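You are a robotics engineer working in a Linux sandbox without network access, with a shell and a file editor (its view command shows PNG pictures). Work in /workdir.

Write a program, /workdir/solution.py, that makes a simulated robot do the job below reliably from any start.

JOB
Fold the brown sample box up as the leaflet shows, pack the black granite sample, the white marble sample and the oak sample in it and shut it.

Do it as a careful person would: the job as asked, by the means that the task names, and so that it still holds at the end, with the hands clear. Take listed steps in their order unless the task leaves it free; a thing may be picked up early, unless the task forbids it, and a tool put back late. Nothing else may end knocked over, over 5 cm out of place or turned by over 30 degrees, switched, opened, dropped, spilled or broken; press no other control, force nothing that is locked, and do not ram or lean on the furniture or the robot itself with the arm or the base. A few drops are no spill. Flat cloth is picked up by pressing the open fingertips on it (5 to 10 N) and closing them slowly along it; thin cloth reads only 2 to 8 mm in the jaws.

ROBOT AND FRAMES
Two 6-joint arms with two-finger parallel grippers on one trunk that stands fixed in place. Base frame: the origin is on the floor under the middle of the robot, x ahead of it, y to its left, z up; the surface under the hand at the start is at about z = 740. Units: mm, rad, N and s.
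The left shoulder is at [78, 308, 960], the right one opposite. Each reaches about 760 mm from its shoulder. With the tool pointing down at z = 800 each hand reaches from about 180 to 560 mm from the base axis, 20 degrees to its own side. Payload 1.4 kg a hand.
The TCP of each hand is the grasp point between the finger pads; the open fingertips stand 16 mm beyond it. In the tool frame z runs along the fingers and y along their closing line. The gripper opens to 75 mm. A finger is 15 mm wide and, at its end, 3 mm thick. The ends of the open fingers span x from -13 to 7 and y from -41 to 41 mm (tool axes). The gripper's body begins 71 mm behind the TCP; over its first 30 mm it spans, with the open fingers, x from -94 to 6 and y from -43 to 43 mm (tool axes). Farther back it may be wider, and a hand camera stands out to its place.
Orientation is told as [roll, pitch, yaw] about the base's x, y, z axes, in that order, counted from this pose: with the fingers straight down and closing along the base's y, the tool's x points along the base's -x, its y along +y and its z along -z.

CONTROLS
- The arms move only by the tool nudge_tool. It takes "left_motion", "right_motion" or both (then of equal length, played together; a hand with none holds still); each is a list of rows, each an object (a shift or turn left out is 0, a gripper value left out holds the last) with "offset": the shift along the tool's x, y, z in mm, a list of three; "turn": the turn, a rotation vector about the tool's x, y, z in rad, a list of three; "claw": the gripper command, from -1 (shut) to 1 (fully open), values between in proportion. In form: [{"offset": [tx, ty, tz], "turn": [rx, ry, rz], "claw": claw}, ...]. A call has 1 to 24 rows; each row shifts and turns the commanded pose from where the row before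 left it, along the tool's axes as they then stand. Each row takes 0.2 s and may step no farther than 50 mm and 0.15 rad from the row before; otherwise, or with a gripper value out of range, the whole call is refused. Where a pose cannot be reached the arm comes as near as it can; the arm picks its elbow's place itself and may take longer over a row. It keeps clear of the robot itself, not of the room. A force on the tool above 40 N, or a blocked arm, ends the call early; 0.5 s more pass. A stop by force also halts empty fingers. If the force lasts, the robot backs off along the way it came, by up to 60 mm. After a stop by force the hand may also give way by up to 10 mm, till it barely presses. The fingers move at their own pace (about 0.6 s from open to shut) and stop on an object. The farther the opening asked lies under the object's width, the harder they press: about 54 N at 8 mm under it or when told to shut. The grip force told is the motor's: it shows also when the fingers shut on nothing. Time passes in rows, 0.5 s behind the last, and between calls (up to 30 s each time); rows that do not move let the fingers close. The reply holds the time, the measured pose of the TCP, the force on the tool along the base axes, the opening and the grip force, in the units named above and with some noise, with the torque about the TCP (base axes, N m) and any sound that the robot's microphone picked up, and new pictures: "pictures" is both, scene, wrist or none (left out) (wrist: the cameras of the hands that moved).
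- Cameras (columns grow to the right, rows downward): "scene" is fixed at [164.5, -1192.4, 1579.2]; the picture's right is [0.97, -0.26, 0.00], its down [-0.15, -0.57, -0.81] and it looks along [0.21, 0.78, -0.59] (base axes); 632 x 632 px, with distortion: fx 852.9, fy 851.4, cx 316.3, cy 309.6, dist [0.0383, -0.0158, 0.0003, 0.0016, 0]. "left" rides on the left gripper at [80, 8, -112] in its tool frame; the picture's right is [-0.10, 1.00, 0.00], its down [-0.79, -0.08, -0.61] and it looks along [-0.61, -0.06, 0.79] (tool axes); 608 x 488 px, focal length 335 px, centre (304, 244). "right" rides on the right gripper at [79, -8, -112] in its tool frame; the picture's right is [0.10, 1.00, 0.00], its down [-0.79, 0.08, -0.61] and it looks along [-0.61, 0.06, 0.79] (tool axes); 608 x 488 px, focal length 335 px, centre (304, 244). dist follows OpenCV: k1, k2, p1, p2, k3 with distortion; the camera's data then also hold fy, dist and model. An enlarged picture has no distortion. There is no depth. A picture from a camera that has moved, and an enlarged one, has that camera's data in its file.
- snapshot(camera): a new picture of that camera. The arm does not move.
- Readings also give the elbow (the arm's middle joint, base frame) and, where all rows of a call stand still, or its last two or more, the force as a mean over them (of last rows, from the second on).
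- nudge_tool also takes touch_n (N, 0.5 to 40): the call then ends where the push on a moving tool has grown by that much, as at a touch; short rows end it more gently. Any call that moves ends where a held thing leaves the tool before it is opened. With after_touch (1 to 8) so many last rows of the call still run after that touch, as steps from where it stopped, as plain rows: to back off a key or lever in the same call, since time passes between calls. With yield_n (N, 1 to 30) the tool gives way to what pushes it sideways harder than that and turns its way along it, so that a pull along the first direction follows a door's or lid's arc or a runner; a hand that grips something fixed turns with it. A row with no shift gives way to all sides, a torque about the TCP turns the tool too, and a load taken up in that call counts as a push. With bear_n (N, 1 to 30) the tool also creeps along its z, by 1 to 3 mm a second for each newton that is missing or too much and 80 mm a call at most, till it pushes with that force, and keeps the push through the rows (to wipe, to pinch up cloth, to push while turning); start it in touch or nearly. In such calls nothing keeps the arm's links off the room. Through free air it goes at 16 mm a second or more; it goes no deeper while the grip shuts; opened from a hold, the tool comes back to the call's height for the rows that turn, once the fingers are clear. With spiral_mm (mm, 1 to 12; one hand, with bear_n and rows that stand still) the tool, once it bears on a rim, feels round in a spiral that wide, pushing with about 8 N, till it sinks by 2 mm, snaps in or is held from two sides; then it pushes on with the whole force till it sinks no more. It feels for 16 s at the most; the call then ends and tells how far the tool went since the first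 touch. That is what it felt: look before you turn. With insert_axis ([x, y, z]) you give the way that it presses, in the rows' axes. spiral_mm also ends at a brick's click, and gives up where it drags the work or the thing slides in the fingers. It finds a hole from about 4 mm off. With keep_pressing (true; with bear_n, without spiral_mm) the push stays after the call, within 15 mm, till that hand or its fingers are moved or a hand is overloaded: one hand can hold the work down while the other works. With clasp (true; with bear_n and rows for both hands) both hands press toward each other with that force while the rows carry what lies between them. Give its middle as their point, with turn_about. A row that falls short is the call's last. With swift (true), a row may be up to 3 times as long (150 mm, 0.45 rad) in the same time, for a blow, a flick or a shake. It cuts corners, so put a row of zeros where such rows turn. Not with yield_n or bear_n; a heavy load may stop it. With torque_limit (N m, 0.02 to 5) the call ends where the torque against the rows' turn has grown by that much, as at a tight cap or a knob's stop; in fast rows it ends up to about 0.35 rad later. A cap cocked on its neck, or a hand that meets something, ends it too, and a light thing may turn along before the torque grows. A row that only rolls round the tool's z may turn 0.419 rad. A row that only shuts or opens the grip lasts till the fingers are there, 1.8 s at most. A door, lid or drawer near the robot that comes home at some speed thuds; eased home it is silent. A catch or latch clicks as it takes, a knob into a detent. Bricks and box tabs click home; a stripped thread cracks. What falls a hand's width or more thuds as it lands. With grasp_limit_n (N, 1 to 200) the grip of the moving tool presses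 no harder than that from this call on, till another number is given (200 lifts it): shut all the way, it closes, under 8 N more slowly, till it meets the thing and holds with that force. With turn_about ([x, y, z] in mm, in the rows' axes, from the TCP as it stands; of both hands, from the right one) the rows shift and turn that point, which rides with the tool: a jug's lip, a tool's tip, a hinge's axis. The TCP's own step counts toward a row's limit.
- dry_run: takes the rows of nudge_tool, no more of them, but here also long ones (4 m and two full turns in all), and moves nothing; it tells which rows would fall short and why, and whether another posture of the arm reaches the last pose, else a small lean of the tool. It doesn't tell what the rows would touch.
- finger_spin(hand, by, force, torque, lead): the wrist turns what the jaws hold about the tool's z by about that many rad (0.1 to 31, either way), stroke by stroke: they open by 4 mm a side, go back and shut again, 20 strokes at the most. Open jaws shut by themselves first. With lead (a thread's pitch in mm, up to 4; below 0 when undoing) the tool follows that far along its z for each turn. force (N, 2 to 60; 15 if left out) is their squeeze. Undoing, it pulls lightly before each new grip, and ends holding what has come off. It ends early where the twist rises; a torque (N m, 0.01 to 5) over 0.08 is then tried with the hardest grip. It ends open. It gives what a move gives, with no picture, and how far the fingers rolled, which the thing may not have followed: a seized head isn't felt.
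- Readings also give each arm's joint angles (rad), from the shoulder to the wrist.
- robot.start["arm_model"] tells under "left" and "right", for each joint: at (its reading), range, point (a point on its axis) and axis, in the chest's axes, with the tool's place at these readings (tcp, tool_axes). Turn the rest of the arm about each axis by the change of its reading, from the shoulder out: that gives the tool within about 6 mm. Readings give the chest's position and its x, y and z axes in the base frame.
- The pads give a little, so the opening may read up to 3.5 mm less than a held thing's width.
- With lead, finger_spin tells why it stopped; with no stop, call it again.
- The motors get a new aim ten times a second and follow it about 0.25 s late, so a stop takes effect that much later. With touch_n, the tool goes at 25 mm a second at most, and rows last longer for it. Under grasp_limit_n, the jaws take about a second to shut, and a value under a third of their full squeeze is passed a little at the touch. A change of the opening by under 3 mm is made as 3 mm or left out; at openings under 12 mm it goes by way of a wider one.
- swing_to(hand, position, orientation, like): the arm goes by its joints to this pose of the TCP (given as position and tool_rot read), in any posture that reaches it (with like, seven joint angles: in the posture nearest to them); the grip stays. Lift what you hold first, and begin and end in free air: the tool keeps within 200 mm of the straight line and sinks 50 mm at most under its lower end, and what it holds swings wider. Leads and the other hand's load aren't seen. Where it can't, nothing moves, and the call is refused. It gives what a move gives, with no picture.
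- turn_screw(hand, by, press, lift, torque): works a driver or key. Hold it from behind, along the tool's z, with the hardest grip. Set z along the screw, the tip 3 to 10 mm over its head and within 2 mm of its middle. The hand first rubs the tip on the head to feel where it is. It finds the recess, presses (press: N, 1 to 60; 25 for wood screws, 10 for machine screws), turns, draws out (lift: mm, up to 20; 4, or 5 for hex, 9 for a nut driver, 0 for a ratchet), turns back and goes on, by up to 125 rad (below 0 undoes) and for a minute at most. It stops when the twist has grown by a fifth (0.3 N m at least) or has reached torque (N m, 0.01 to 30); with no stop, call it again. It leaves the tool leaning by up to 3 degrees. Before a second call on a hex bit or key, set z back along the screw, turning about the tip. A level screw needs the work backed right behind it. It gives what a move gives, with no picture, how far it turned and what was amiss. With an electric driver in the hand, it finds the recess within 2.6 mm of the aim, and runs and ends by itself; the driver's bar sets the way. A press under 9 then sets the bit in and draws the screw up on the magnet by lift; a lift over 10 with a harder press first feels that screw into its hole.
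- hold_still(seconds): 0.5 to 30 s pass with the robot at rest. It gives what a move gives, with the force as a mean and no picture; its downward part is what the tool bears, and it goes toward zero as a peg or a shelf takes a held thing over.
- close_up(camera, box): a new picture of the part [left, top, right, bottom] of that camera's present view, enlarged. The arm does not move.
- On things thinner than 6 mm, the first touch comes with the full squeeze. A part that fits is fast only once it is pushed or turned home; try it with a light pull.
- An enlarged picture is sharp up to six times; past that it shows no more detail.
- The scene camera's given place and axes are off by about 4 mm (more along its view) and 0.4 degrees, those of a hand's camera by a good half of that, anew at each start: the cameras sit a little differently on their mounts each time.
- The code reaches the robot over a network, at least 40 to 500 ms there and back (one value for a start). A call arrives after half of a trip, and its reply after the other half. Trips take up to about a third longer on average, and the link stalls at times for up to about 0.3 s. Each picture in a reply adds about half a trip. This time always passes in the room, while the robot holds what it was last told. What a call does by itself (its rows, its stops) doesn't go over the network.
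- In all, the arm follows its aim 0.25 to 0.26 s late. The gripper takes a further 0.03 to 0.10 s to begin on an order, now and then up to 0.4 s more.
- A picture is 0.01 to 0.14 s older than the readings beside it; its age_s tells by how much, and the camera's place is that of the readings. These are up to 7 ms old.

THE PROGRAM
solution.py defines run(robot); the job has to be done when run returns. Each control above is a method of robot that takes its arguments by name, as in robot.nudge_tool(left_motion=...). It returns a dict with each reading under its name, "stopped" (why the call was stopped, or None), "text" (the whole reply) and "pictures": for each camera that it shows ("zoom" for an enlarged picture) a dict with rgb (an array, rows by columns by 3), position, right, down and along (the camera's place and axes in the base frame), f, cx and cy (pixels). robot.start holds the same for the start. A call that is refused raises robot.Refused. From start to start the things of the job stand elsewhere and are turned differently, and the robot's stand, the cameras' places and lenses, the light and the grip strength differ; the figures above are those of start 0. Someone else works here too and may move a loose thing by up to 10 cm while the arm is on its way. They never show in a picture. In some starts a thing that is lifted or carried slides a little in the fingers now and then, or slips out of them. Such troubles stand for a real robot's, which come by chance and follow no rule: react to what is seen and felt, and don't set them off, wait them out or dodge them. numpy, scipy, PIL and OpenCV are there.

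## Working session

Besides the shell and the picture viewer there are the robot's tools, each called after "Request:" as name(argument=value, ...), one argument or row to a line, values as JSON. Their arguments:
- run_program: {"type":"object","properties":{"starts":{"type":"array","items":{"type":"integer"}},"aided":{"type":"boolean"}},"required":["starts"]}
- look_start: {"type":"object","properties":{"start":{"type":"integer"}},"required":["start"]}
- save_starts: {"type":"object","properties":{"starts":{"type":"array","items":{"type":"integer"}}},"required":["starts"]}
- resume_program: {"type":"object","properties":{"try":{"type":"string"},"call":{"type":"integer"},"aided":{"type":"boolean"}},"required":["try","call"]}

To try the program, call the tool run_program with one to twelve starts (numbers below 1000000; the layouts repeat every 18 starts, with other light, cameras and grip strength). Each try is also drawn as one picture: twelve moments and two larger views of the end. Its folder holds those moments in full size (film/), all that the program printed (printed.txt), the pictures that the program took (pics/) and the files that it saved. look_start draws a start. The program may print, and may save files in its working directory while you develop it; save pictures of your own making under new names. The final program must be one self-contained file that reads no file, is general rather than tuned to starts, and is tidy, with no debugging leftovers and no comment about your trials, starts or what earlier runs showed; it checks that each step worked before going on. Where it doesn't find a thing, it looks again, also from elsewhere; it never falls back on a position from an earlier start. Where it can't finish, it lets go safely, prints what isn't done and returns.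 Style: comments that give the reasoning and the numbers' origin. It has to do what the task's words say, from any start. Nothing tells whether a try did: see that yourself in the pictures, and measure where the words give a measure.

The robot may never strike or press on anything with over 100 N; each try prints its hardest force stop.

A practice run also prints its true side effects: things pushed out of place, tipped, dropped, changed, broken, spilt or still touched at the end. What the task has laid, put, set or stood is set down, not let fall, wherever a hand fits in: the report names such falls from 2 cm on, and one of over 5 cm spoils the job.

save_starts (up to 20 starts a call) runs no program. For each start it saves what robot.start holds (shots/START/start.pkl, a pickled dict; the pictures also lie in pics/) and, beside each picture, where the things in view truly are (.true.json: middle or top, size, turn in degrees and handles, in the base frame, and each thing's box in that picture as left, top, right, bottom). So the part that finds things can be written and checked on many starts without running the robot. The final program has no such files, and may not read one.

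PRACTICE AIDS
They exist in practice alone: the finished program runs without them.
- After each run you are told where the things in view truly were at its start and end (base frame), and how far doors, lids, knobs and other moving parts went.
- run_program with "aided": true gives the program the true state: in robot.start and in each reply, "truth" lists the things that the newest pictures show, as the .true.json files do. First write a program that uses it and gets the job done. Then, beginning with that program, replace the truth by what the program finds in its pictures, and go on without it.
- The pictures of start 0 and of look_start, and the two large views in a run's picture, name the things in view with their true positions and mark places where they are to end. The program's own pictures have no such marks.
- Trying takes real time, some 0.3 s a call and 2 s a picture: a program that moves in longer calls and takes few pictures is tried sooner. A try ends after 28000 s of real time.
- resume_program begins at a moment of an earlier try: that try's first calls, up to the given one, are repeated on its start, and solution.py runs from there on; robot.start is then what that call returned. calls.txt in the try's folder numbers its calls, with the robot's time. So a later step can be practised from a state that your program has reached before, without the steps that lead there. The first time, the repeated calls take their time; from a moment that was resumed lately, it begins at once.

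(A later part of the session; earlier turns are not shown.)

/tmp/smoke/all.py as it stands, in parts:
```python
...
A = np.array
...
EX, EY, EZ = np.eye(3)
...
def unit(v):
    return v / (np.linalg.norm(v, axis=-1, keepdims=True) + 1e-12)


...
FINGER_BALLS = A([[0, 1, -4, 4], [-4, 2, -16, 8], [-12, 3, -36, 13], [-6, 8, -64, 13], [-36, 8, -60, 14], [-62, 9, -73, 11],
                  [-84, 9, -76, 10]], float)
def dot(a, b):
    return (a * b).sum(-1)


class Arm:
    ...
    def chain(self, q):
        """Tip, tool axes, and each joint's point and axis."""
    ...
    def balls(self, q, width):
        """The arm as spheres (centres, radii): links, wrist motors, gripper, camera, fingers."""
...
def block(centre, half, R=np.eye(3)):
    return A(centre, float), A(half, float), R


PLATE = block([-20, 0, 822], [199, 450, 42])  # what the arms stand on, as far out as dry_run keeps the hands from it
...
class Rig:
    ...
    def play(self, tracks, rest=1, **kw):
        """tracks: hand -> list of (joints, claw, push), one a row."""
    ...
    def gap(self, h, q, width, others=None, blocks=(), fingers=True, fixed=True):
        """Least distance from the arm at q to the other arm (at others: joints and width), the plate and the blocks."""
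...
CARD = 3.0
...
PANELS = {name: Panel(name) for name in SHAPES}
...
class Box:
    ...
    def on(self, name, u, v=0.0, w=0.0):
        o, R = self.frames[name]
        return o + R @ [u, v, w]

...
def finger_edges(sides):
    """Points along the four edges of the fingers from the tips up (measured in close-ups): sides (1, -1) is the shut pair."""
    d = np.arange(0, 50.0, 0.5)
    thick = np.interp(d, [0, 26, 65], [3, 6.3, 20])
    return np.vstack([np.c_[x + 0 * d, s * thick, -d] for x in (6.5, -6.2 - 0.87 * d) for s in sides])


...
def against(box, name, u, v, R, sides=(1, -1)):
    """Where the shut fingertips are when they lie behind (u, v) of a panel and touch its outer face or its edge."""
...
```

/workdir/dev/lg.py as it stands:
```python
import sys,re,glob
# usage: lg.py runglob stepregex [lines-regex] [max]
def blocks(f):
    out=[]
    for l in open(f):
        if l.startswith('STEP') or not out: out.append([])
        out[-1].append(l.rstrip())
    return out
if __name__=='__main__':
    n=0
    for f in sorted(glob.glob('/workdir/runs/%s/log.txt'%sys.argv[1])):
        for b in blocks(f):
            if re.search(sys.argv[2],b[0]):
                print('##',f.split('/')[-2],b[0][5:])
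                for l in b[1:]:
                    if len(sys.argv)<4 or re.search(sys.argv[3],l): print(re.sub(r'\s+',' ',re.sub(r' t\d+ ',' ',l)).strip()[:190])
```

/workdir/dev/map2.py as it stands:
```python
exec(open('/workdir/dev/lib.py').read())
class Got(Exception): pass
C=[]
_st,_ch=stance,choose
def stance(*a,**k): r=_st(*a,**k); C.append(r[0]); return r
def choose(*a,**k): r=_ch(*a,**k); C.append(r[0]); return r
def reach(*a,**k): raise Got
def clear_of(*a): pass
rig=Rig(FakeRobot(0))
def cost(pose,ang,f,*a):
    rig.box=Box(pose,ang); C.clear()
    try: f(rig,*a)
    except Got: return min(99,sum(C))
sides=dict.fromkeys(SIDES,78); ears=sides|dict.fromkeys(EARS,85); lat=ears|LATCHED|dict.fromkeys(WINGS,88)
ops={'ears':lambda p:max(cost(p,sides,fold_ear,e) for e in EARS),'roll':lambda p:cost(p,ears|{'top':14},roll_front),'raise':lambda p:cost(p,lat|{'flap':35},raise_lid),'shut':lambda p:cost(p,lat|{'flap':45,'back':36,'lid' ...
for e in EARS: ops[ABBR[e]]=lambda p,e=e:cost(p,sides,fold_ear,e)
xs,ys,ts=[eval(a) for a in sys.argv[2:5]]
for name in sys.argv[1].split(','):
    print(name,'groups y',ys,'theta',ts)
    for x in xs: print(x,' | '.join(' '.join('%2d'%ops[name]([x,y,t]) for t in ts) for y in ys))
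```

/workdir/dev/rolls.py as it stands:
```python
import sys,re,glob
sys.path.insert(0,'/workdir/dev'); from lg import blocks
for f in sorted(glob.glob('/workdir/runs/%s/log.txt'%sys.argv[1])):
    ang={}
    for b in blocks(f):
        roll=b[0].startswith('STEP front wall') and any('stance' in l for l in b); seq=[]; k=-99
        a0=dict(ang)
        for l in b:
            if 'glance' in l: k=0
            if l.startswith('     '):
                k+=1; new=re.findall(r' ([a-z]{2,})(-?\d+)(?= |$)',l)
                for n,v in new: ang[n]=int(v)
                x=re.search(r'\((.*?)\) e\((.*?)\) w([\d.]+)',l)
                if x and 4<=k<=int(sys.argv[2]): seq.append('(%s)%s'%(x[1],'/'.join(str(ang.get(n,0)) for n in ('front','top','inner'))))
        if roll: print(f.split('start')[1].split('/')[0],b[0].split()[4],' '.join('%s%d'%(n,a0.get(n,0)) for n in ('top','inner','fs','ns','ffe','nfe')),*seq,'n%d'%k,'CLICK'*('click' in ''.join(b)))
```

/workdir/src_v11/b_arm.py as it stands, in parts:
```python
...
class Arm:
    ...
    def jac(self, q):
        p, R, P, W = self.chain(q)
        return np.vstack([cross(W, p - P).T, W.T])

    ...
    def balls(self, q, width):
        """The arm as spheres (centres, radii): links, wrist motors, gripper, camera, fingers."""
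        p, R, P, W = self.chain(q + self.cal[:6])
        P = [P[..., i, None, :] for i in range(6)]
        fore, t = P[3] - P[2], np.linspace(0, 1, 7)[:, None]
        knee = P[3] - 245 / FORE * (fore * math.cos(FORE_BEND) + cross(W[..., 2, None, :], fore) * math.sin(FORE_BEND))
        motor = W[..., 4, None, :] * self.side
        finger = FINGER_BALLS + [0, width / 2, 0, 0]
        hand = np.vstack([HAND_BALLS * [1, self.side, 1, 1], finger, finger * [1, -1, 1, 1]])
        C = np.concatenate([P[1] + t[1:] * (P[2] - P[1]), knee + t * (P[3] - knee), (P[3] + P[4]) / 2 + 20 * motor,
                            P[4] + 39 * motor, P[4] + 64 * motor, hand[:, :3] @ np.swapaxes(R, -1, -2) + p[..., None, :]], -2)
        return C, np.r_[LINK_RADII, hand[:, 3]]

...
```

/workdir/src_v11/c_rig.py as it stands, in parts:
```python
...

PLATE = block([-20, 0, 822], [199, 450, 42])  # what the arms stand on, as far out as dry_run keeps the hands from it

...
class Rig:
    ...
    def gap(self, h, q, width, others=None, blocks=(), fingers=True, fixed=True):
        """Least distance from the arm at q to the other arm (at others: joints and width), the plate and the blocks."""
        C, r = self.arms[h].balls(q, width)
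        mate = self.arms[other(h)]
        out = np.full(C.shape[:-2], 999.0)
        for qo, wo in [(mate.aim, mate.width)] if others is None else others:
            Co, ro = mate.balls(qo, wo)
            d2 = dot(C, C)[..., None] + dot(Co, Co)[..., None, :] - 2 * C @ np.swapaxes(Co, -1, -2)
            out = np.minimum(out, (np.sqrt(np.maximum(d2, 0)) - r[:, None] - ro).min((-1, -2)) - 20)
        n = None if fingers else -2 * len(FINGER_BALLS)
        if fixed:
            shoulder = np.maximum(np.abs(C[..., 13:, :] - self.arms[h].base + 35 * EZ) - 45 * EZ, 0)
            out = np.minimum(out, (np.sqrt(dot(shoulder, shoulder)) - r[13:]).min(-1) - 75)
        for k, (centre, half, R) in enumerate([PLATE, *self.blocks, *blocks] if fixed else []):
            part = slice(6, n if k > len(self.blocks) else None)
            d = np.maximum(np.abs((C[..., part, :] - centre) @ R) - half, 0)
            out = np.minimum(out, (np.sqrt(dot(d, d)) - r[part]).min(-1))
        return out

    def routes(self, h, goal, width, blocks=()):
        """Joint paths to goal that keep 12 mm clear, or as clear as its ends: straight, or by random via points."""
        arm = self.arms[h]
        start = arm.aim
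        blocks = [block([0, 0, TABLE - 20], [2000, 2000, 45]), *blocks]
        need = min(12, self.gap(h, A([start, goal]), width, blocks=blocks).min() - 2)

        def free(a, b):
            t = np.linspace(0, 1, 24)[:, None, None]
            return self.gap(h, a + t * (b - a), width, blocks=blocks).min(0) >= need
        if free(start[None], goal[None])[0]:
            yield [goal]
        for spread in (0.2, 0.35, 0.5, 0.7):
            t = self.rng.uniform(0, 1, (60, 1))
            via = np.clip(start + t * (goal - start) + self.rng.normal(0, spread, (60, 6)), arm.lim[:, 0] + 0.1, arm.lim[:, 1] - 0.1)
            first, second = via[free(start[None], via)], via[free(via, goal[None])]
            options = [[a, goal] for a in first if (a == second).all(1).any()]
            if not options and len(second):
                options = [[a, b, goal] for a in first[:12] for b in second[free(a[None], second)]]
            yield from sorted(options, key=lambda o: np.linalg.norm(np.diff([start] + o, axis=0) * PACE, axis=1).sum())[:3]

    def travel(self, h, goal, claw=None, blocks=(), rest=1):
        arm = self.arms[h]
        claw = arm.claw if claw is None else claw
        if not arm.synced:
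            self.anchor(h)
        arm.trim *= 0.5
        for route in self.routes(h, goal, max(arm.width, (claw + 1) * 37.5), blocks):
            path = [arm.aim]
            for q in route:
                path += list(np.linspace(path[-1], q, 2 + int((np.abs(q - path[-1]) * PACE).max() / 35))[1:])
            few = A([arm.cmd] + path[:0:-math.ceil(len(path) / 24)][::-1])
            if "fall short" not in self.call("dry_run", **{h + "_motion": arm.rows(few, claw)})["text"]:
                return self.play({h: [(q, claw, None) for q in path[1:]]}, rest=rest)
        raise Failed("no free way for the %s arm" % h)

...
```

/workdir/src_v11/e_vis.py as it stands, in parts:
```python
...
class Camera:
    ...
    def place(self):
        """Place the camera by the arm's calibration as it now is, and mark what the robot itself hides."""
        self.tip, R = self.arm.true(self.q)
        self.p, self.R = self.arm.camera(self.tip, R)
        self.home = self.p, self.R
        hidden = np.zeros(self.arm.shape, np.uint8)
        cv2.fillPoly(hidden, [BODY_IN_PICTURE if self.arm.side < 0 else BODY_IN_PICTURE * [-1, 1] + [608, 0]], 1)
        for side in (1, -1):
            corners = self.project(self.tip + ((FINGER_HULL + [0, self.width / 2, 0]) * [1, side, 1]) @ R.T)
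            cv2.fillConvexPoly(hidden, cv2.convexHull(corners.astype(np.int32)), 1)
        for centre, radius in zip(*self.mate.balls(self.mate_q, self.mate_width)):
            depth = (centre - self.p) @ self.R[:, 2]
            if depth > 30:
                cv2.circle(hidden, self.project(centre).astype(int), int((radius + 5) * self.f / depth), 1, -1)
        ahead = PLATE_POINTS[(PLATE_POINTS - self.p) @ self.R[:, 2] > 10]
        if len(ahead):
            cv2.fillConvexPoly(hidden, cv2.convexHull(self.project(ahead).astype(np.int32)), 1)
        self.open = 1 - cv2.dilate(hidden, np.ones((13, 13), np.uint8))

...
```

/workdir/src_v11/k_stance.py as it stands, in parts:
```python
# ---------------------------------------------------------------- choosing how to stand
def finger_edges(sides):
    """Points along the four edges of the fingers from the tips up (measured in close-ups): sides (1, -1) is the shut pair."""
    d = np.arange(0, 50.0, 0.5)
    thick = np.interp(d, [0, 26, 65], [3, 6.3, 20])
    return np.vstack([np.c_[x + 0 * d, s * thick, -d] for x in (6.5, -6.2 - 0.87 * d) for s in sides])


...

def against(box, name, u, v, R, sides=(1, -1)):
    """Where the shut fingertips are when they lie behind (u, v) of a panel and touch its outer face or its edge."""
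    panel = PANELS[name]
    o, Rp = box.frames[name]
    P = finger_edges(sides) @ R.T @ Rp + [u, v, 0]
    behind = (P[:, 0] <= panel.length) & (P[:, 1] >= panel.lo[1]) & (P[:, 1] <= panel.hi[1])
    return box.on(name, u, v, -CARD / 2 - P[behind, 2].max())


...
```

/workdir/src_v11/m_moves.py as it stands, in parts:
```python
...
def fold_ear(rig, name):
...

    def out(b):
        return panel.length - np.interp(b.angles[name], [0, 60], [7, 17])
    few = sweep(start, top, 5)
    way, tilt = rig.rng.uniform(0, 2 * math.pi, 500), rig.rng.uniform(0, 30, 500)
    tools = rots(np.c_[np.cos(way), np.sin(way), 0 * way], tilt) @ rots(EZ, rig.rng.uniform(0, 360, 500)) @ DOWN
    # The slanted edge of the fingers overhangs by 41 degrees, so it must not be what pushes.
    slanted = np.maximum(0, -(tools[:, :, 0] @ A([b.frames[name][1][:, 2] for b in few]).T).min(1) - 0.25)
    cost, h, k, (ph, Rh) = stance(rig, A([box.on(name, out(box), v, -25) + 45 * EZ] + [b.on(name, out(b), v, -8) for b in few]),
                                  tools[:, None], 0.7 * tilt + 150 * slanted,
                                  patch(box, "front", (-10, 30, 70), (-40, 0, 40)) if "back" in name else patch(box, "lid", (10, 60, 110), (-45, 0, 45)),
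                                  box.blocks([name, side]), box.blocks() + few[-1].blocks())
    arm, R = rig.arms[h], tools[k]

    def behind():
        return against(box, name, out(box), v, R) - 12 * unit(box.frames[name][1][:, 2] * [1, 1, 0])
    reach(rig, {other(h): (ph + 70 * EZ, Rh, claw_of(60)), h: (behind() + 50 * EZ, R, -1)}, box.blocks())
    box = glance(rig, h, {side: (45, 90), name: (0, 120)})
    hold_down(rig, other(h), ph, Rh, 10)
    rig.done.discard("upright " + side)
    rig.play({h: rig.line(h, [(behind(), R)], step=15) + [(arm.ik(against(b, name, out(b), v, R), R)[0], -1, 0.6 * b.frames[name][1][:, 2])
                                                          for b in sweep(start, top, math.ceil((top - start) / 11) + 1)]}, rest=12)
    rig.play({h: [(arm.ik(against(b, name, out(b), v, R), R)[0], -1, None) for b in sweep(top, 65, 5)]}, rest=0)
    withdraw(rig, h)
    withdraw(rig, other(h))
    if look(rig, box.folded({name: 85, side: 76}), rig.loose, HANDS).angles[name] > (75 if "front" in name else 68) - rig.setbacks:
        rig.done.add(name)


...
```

```bash
cd /workdir && cat > /tmp/e1.py <<'E'
import sys; sys.path.insert(0,'/workdir/dev'); from ed import *
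sub('b','p, R, P, W = self.chain(q + self.cal[:6])\n        P = [','p, R, P, W = self.chain(q)\n        P = [')
sub('b','PLATE = block([-20, 0, 822], [199, 450, 42])  # what the arms stand on, as far out as dry_run keeps the hands from it',
 'PLATE = block([-20, 0, 823], [168, 430, 23])  # what the arms stand on\n\n\ndef distance(C, r, centre, half, R):\n    """Least distance of spheres from a block."""\n    d = np.maximum(np.abs((C - centre) @ R) - half, 0)\n    return (np.sqrt(dot(d, d)) - r).min(-1)')
sub('e','self.mate.balls(self.mate_q, self.mate_width)','self.mate.balls(self.mate_q + self.mate.cal[:6], self.mate_width)')
cut('c','        n = None if fingers else','    def routes','''        if fixed:
            arm, n = self.arms[h], None if fingers else -2 * len(FINGER_BALLS)
            gaps = [out, distance(C[..., 6:, :], r[6:], *PLATE) - 25, distance(C[..., 13:, :], r[13:], *block(arm.base - 15 * EZ, 20 * EZ)) - 70]
            C = arm.balls(q + arm.cal[:6], width)[0][..., 6:, :] + arm.cal[15:18]
            gaps += [distance(C, r[6:], *part) for part in self.blocks] + [distance(C[..., :n, :], r[6:n], *part) for part in blocks]
            out = np.min(gaps, axis=0)
        return out

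''')
sub('c','''        arm.trim *= 0.5
''','''        arm.trim *= 0.5
        if claw < arm.claw and self.gap(h, goal, arm.width) < 15:
            self.play({h: [(arm.aim, claw, None)]}, rest=2)
''')
cut('k','def against(',None,'''def against(box, name, u, v, R):
    """Where the shut fingertips are when they lie behind (u, v) of a panel and touch its outer face or its edge."""
    panel = PANELS[name]
    P = SHUT_FINGERS @ np.swapaxes(R, -1, -2) @ box.frames[name][1] + [u, v, 0]
    behind = (P[..., 0] <= panel.length) & (P[..., 1] >= panel.lo[1]) & (P[..., 1] <= panel.hi[1])
    return box.on(name, u, v, -CARD / 2) - (P[..., 2] * behind).max(-1)[..., None] * box.frames[name][1][:, 2]
''')
cut('k','def finger_edges(',None,'''# Points along the four edges of the shut fingers from the tips up (measured in close-ups).
SHUT_FINGERS = A([(x, side * np.interp(d, [0, 26, 65], [3, 6.3, 20]), -d)
                  for d in np.arange(0, 50, 0.5) for x in (6.5, -6.2 - 0.87 * d) for side in (1, -1)])
''')
cut('m','    cost, h, k, (ph, Rh) = stance(rig, A([box.on(name, out(box), v, -25)','                                  tools[:, None], 0.7','''
    def behind(R):
        return against(box, name, out(box), v, R) - 12 * unit(box.frames[name][1][:, 2] * [1, 1, 0])
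    cost, h, k, (ph, Rh) = stance(rig, np.stack([behind(tools) + 50 * EZ, behind(tools)] + [against(b, name, out(b), v, tools) for b in few[1:]], 1),
''')
sub('m','''
    def behind():
        return against(box, name, out(box), v, R) - 12 * unit(box.frames[name][1][:, 2] * [1, 1, 0])
''','')
sub('m','(behind() + 50 * EZ, R, -1)','(behind(R) + 50 * EZ, R, -1)')
sub('m','[(behind(), R)]','[(behind(R), R)]')
E
python3 /tmp/e1.py && grep -n 'finger_edges' src/*.py; export OMP_NUM_THREADS=1; (time python3 dev/map2.py nbe,ffe 'range(320,421,20)' '(-230,-180)' 'range(-30,21,10)') > /tmp/o1 2>&1 & (time python3 dev/map2.py roll 'range(240,421,20)' '(-230,-200,-170,-100)' 'range(-18,19,6)') > /tmp/o2 2>&1; wait; cat /tmp/o1 /tmp/o2
```

```text
nbe groups y (-230, -180) theta range(-30, 21, 10)
320 99 99 99  7  0  0 | 99 99 99  8  0  0
340 99 43 19  0  0  0 | 99 50  8  1  0  0
360 59 23  2  0  0  0 | 49 16  0  0  0  0
380 32  9  4  0  0  0 | 32 13  0  0  0  0
400 17  4  5  1  0  0 | 20  9  1  0  0  0
420 19 12  4  5  0  0 | 32  5  2  0  0  0
ffe groups y (-230, -180) theta range(-30, 21, 10)
320 99 23 22 24 58 69 | 33 15 12 13 26 44
340 99 99 47 24 39 69 | 25 18 15 17 20 61
360 99 56 84 34 43 57 | 63 19 16 22 29 38
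380 99 99 34 41 70 60 | 99 29 18 14 23 43
400 99 99 36 57 42 63 | 99 91 47 26 25 41
420 99 99 97 99 52 79 | 99 99 37 27 20 52

real	0m45.168s
user	0m37.074s
sys	0m7.448s
roll groups y (-230, -200, -170, -100) theta range(-18, 19, 6)
240 99 99 99 99 99 99 99 | 99 99 91 61 99 99 99 | 99 49 46 50 99 99 99 | 48 32 44 50 99 99 99
260 99 99 99 71 82 82 99 | 99 99 99 54 42 57 99 | 99 92 33 33 34 51 99 | 28 31 38 37 46 54 99
280 99 99 99 77 37 76 81 | 99 99 99 88 38 42 35 | 99 99 75 39 24 35 43 | 27 29 36 34 39 36 48
300 99 99 99 72 34 52 47 | 99 99 99 84 42 46 32 | 99 99 99 68 29 29 30 | 52 28 34 29 36 30 46
320 99 99 99 88 36 48 54 | 99 99 99 99 49 46 35 | 99 99 99 99 53 36 23 | 99 57 25 27 31 28 40
340 99 99 99 99 53 33 61 | 99 99 99 99 64 27 41 | 99 99 99 99 79 27 27 | 99 99 53 25 23 27 34
360 99 99 99 99 74 36 56 | 99 99 99 99 79 25 32 | 99 99 99 99 94 39 34 | 99 99 99 60 19 24 21
380 99 99 99 99 95 45 99 | 99 99 99 99 99 39 25 | 99 99 99 99 99 54 27 | 99 99 99 99 56 26 17
400 99 99 99 99 99 99 99 | 99 99 99 99 99 55 34 | 99 99 99 99 99 68 24 | 99 99 99 99 99 65 23
420 99 99 99 99 99 99 99 | 99 99 99 99 99 76 41 | 99 99 99 99 99 81 26 | 99 99 99 99 99 99 66

real	1m3.541s
user	0m56.863s
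sys	0m6.186sTraceback (most recent call last):
  File "/tmp/e1.py", line 3, in <module>
    sub('b','PLATE = block([-20, 0, 822], [199, 450, 42])  # what the arms stand on, as far out as dry_run keeps the hands from it',
    ~~~^^^^^^^^^^^^^^^^^^^^^^^^^^^^^^^^^^^^^^^^^^^^^^^^^^^^^^^^^^^^^^^^^^^^^^^^^^^^^^^^^^^^^^^^^^^^^^^^^^^^^^^^^^^^^^^^^^^^^^^^^^^^^
     'PLATE = block([-20, 0, 823], [168, 430, 23])  # what the arms stand on\n\n\ndef distance(C, r, centre, half, R):\n    """Least distance of spheres from a block."""\n    d = np.maximum(np.abs((C - centre) @ R) - half, 0)\n    return (np.sqrt(dot(d, d)) - r).min(-1)')
     ^^^^^^^^^^^^^^^^^^^^^^^^^^^^^^^^^^^^^^^^^^^^^^^^^^^^^^^^^^^^^^^^^^^^^^^^^^^^^^^^^^^^^^^^^^^^^^^^^^^^^^^^^^^^^^^^^^^^^^^^^^^^^^^^^^^^^^^^^^^^^^^^^^^^^^^^^^^^^^^^^^^^^^^^^^^^^^^^^^^^^^^^^^^^^^^^^^^^^^^^^^^^^^^^^^^^^^^^^^^^^^^^^^^^^^^^^^^^^^^^^^^^^^^^^^^^^^^^^^^^^^^^^^^
  File "/workdir/dev/ed.py", line 3, in sub
    s=open(f).read(); assert a in s,(f,a[:60]); open(f,'w').write(s.replace(a,b,n))
                             ^^^^^^
AssertionError: ('/workdir/src/b_arm.py', 'PLATE = block([-20, 0, 822], [199, 450, 42])  # what the arm')
```

```bash
cd /workdir && sed -i "2d; s/^sub('b','PLATE/sub('c','PLATE/" /tmp/e1.py && python3 /tmp/e1.py && python3 dev/rolls.py '073_start*' 11 | grep -v -E '^(38 365|41 330|47 291|48 286)' ; python3 dev/lg.py '073_start3[68]' 'front wall call 3(35|00)' | cut -c1-110 | grep -v -E 'swing|look|stance|site' | sed -n '9,34p;50,95p'
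```

```text
36 335 top11 inner0 fs82 ns80 ffe78 nfe89 (-0,194,7.7)0/11/0 (3,107,66.2)71/28/9 (6,59,55.8)95/59/15 (4,59,52.7)92/56/33 (-11,70,11.3)88/87/56 (15,67,6.4)88/87/65 (15,67,8.8)88/87/69 (16,68,6.5)88/87/68 n38 CLICK
38 300 top13 inner0 fs83 ns80 ffe88 nfe90 (48,193,5.1)0/13/0 (49,108,69.6)68/34/8 (51,66,41.5)91/40/72 (51,70,37.9)91/36/80 (51,71,35.1)91/31/91 (51,74,31.6)89/33/98 (52,72,4.0)89/37/108 (20,71,9.3)89/36/114 n56 
41 418 top10 inner1 fs84 ns80 ffe87 nfe87 (48,195,4.3)0/10/1 (51,93,61.7)80/36/6 (50,65,45.4)91/49/52 (50,67,35.0)91/45/74 (52,68,17.3)89/47/94 (49,67,18.3)89/47/102 (-47,66,15.6)89/43/108 (-48,66,16.0)89/48/105 n23 CLICK
42 297 top12 inner0 fs80 ns80 ffe76 nfe92 (1,195,4.8)0/12/0 (2,105,70.9)65/39/10 (4,53,53.3)93/62/19 (1,61,41.5)90/81/20 (-11,75,8.0)88/97/57 (16,66,5.1)88/96/57 (16,65,7.8)88/96/60 (16,67,4.5)88/96/60 n54 
42 417 top57 inner44 fs80 ns80 ffe87 nfe88 (13,187,19.1)42/57/44 (-4,74,34.8)72/62/46 (3,62,36.3)81/62/46 (5,68,45.4)85/33/76 (-5,97,19.2)20/55/45 (38,109,13.2)14/61/45 (37,107,14.7)16/69/45 (35,109,9.6)16/69/45 n54 
45 308 top16 inner0 fs82 ns80 ffe82 nfe91 (45,191,10.7)0/16/0 (51,107,63.6)70/34/8 (53,61,48.7)92/61/25 (55,69,34.4)91/69/50 (51,76,9.4)88/96/58 (-50,65,13.1)88/96/54 (-50,65,12.8)88/96/57 (-51,66,10.4)88/96/57 n38 CLICK
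47 345 top7 inner0 fs83 ns83 ffe86 nfe88 (49,194,6.1)0/7/0 (48,109,66.5)57/47/12 (48,65,43.6)91/47/60 (48,70,36.1)91/52/69 (48,76,14.1)88/57/98 (-45,66,15.3)88/50/102 (-45,66,16.0)88/50/104 (-47,66,12.7)88/65/90 n22 CLICK
48 328 top10 inner1 fs83 ns82 ffe87 nfe83 (49,193,6.2)0/10/1 (48,107,67.8)60/46/11 (49,66,41.4)90/44/68 (50,71,36.0)90/46/76 (51,74,31.7)90/39/92 (51,74,15.5)89/45/105 (-44,67,14.5)89/43/109 (-44,67,15.2)89/43/109 n23 CLICK
49 309 top14 inner0 fs82 ns80 ffe79 nfe90 (-2,193,9.3)0/14/0 (-4,110,61.8)71/33/8 (-3,62,49.1)92/68/17 (-1,72,43.4)91/64/41 (-1,74,18.7)88/60/84 (-5,67,17.0)88/58/93 (-48,65,14.7)88/56/96 (-48,65,15.0)90/56/96 n25 CLICK
53 350 top15 inner0 fs85 ns82 ffe81 nfe89 (-1,193,5.3)0/15/0 (0,107,68.5)68/34/9 (1,64,44.4)91/43/64 (1,69,38.8)91/48/68 (1,74,18.7)88/51/97 (-49,65,17.4)88/45/105 (-49,65,18.7)88/45/107 (-48,65,16.9)88/58/96 n21 CLICK
345 l(-0,194,7.7) e(-0,2,1) w0.0 g42 F3
346 l(3,107,66.2) e(3,32,42) w55.9 g0 F2 front71 top28 inner9 fs79 ffe85
347 l(6,59,55.8) e(6,-16,32) w28.6 g0 F10 front95 top59 inner15 ffe120 nfe121
348 l(4,59,52.7) e(4,-8,3) w50.7 g0 F8 front92 top56 inner33 fs84 ffe104 ns84 nfe104
349 l(-11,70,11.3) e(-11,3,-35) w51.0 g1 F4 front88 top87 inner56 fs89 ffe89 ns89 nfe89
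350 l(15,67,6.4) e(-45,-3,-5) w30.7 g4 F12 inner65 ns92
351 l(15,67,8.8) e(-45,-2,4) w28.3 g2 F4 inner69 SLIP
352 l(16,68,6.5) e(-44,-2,1) w28.9 g5 F24 r(5,-68,1.3) e(1,1,1) w60.1 g0 F19 inner68
353 l(16,69,2.8) e(-44,-1,-2) w28.9 g5 F33
354 l(18,66,4.2) e(-42,-4,-0) w35.9 g0 F33 inner60
355 l(21,64,10.7) e(-39,-6,1) w34.3 g3 F3 front89 top86 inner62
356 l(27,69,13.7) e(-33,-10,4) w20.5 g22 F6 front90 inner76 box(3,-4,-2)^0
357 l(27,69,12.9) e(-33,-9,8) w20.0 g25 F25 top84 inner78 box(3,-4,-2)^0
358 l(27,72,8.4) e(-33,-6,4) w19.8 g24 F33 box(3,-4,-2)^0
359 l(27,72,8.9) e(-33,-5,5) w15.9 g34 F34 top73 inner97 ffe91 nfe91 box(3,-4,-2)^0
360 l(27,70,9.2) e(-33,-8,5) w21.6 g0 F34 inner88 nfe90 box(3,-4,-2)^0
361 l(45,68,22.2) e(-15,-10,13) w21.6 g2 F1 front88 top74 inner84 fs88 ffe89 ns88 box(3,-4,-2)^0
362 l(48,70,23.8) e(-12,-8,14) w13.5 g21 F1 front91 top72 inner98 ffe91 nfe91 box(3,-4,-2)^0
363 l(50,72,23.6) e(-10,-6,18) w11.4 g26 F23 top69 inner105 box(3,-4,-2)^0
364 l(49,73,18.9) e(-11,-5,15) w11.4 g24 F32 box(3,-4,-2)^0
365 l(49,73,19.0) e(-11,-4,15) w11.4 g16 F33 box(3,-4,-2)^0
366 l(46,69,14.5) e(-14,-9,10) w22.6 g1 F32 front89 top71 ffe90 nfe90 box(4,-5,-2)^0
367 l(48,67,19.8) e(-12,-11,10) w22.4 g0 F2 box(4,-5,-2)^0
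368 l(58,72,20.9) e(-2,-6,12) w8.8 g26 F0 inner109 box(4,-5,-2)^0
369 l(58,72,20.4) e(-2,-6,15) w8.8 g26 F23 box(4,-5,-2)^0
370 l(57,76,15.1) e(-3,-2,11) w8.8 g27 F31 top73 inner107 box(4,-5,-2)^0
310 l(49,108,69.6) e(-1,33,45) w56.2 g0 F3 front68 top34 inner8
311 l(51,66,41.5) e(1,-9,17) w29.0 g3 F8 front91 top40 inner72 ffe94 ns83 nfe94
312 l(51,70,37.9) e(1,2,2) w48.0 g0 F10 top36 inner80
313 l(51,71,35.1) e(1,2,3) w45.0 g0 F13 top31 inner91 ffe93 nfe93
314 l(51,74,31.6) e(1,4,3) w45.2 g1 F17 front89 top33 inner98 ffe90 nfe90
315 l(52,72,4.0) e(2,0,-22) w41.8 g3 F12 top37 inner108 fs85 ns85
316 l(20,71,9.3) e(80,1,-2) w30.0 g2 F0 top36 inner114 SLIP
317 l(-11,67,4.0) e(49,-3,-7) w30.0 g3 F8 r(-1,-67,4.0) e(-4,1,0) w59.5 g0 F18 top34 inner115 fs86
318 l(-11,67,2.6) e(49,-3,-0) w28.5 g8 F24 inner118
319 l(-13,68,-2.0) e(47,-2,-4) w28.2 g6 F30
320 l(-17,69,0.3) e(43,-1,-2) w36.5 g0 F30 inner113
321 l(-25,64,10.6) e(35,-6,4) w37.0 g3 F0 front88 top26 inner111
322 l(-28,71,4.9) e(32,-7,-2) w20.5 g21 F-0 front90 top38 inner125 ns87
323 l(-28,73,1.8) e(32,-5,-1) w14.5 g24 F21 top50 inner122
324 l(-29,75,-2.2) e(31,-3,-4) w13.5 g25 F28 top52 fs88
325 l(-30,76,-1.7) e(30,-2,-4) w11.2 g21 F29 top56 inner121
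326 l(-30,80,0.9) e(30,2,-1) w21.5 g0 F29 inner119
327 l(-28,76,7.2) e(32,-2,0) w22.2 g0 F1 top52 inner117
328 l(-28,77,6.8) e(32,-1,-0) w8.8 g31 F1 top58 inner122
329 l(-28,76,3.3) e(32,-2,0) w8.8 g31 F21
330 l(-29,77,-0.9) e(31,-1,-3) w8.8 g31 F29 top59
331 l(-30,77,0.2) e(30,-1,-2) w9.5 g4 F28 top61 inner118
332 l(-32,82,1.6) e(28,4,-0) w21.8 g0 F30 top62 inner116 ns88
333 l(-30,77,8.2) e(30,-1,1) w22.2 g0 F2 top58 inner113
334 l(-29,77,8.0) e(31,-1,1) w8.8 g34 F1 top59 inner120
335 l(-29,76,4.9) e(32,-2,2) w8.5 g34 F22
336 l(-30,77,1.1) e(30,-1,-1) w8.5 g34 F29
337 l(-30,77,0.6) e(30,-1,-1) w9.5 g2 F29 top66 inner114
338 l(-32,81,1.3) e(28,3,-1) w21.0 g0 F29 top67 inner112
339 l(-29,77,8.2) e(31,-1,1) w21.5 g0 F1 top60 inner110
340 l(-29,77,8.2) e(31,-1,1) w8.8 g32 F0 inner118
341 l(-28,76,4.6) e(32,-2,2) w8.8 g32 F21
342 l(-30,77,0.8) e(31,-1,-1) w8.8 g32 F29 top62
343 l(-30,77,0.6) e(30,-1,-1) w9.5 g4 F30 top72 inner108
344 l(-32,80,1.5) e(28,2,-0) w21.0 g0 F29 inner107
345 l(-31,80,7.3) e(29,2,0) w21.5 g0 F0
346 l(-29,78,7.0) e(31,-0,-0) w8.8 g33 F1 top70 inner110
347 l(-29,76,4.4) e(31,-2,2) w8.8 g33 F20
348 l(-30,77,1.0) e(30,-1,-1) w8.8 g33 F30
349 l(-30,77,0.3) e(30,-1,-2) w9.5 g2 F30 top73 inner107
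350 l(-32,81,2.1) e(28,3,0) w21.0 g0 F28 inner106
351 l(-30,80,7.5) e(30,2,1) w21.5 g0 F0
352 l(-29,77,7.2) e(31,-1,0) w8.8 g32 F-0 top72 inner109
353 l(-29,76,4.1) e(31,-2,1) w8.8 g32 F21
354 l(-30,77,0.2) e(30,-1,-2) w8.8 g32 F29
355 l(-29,76,0.7) e(31,-1,-1) w9.5 g1 F29 top74 inner106
```

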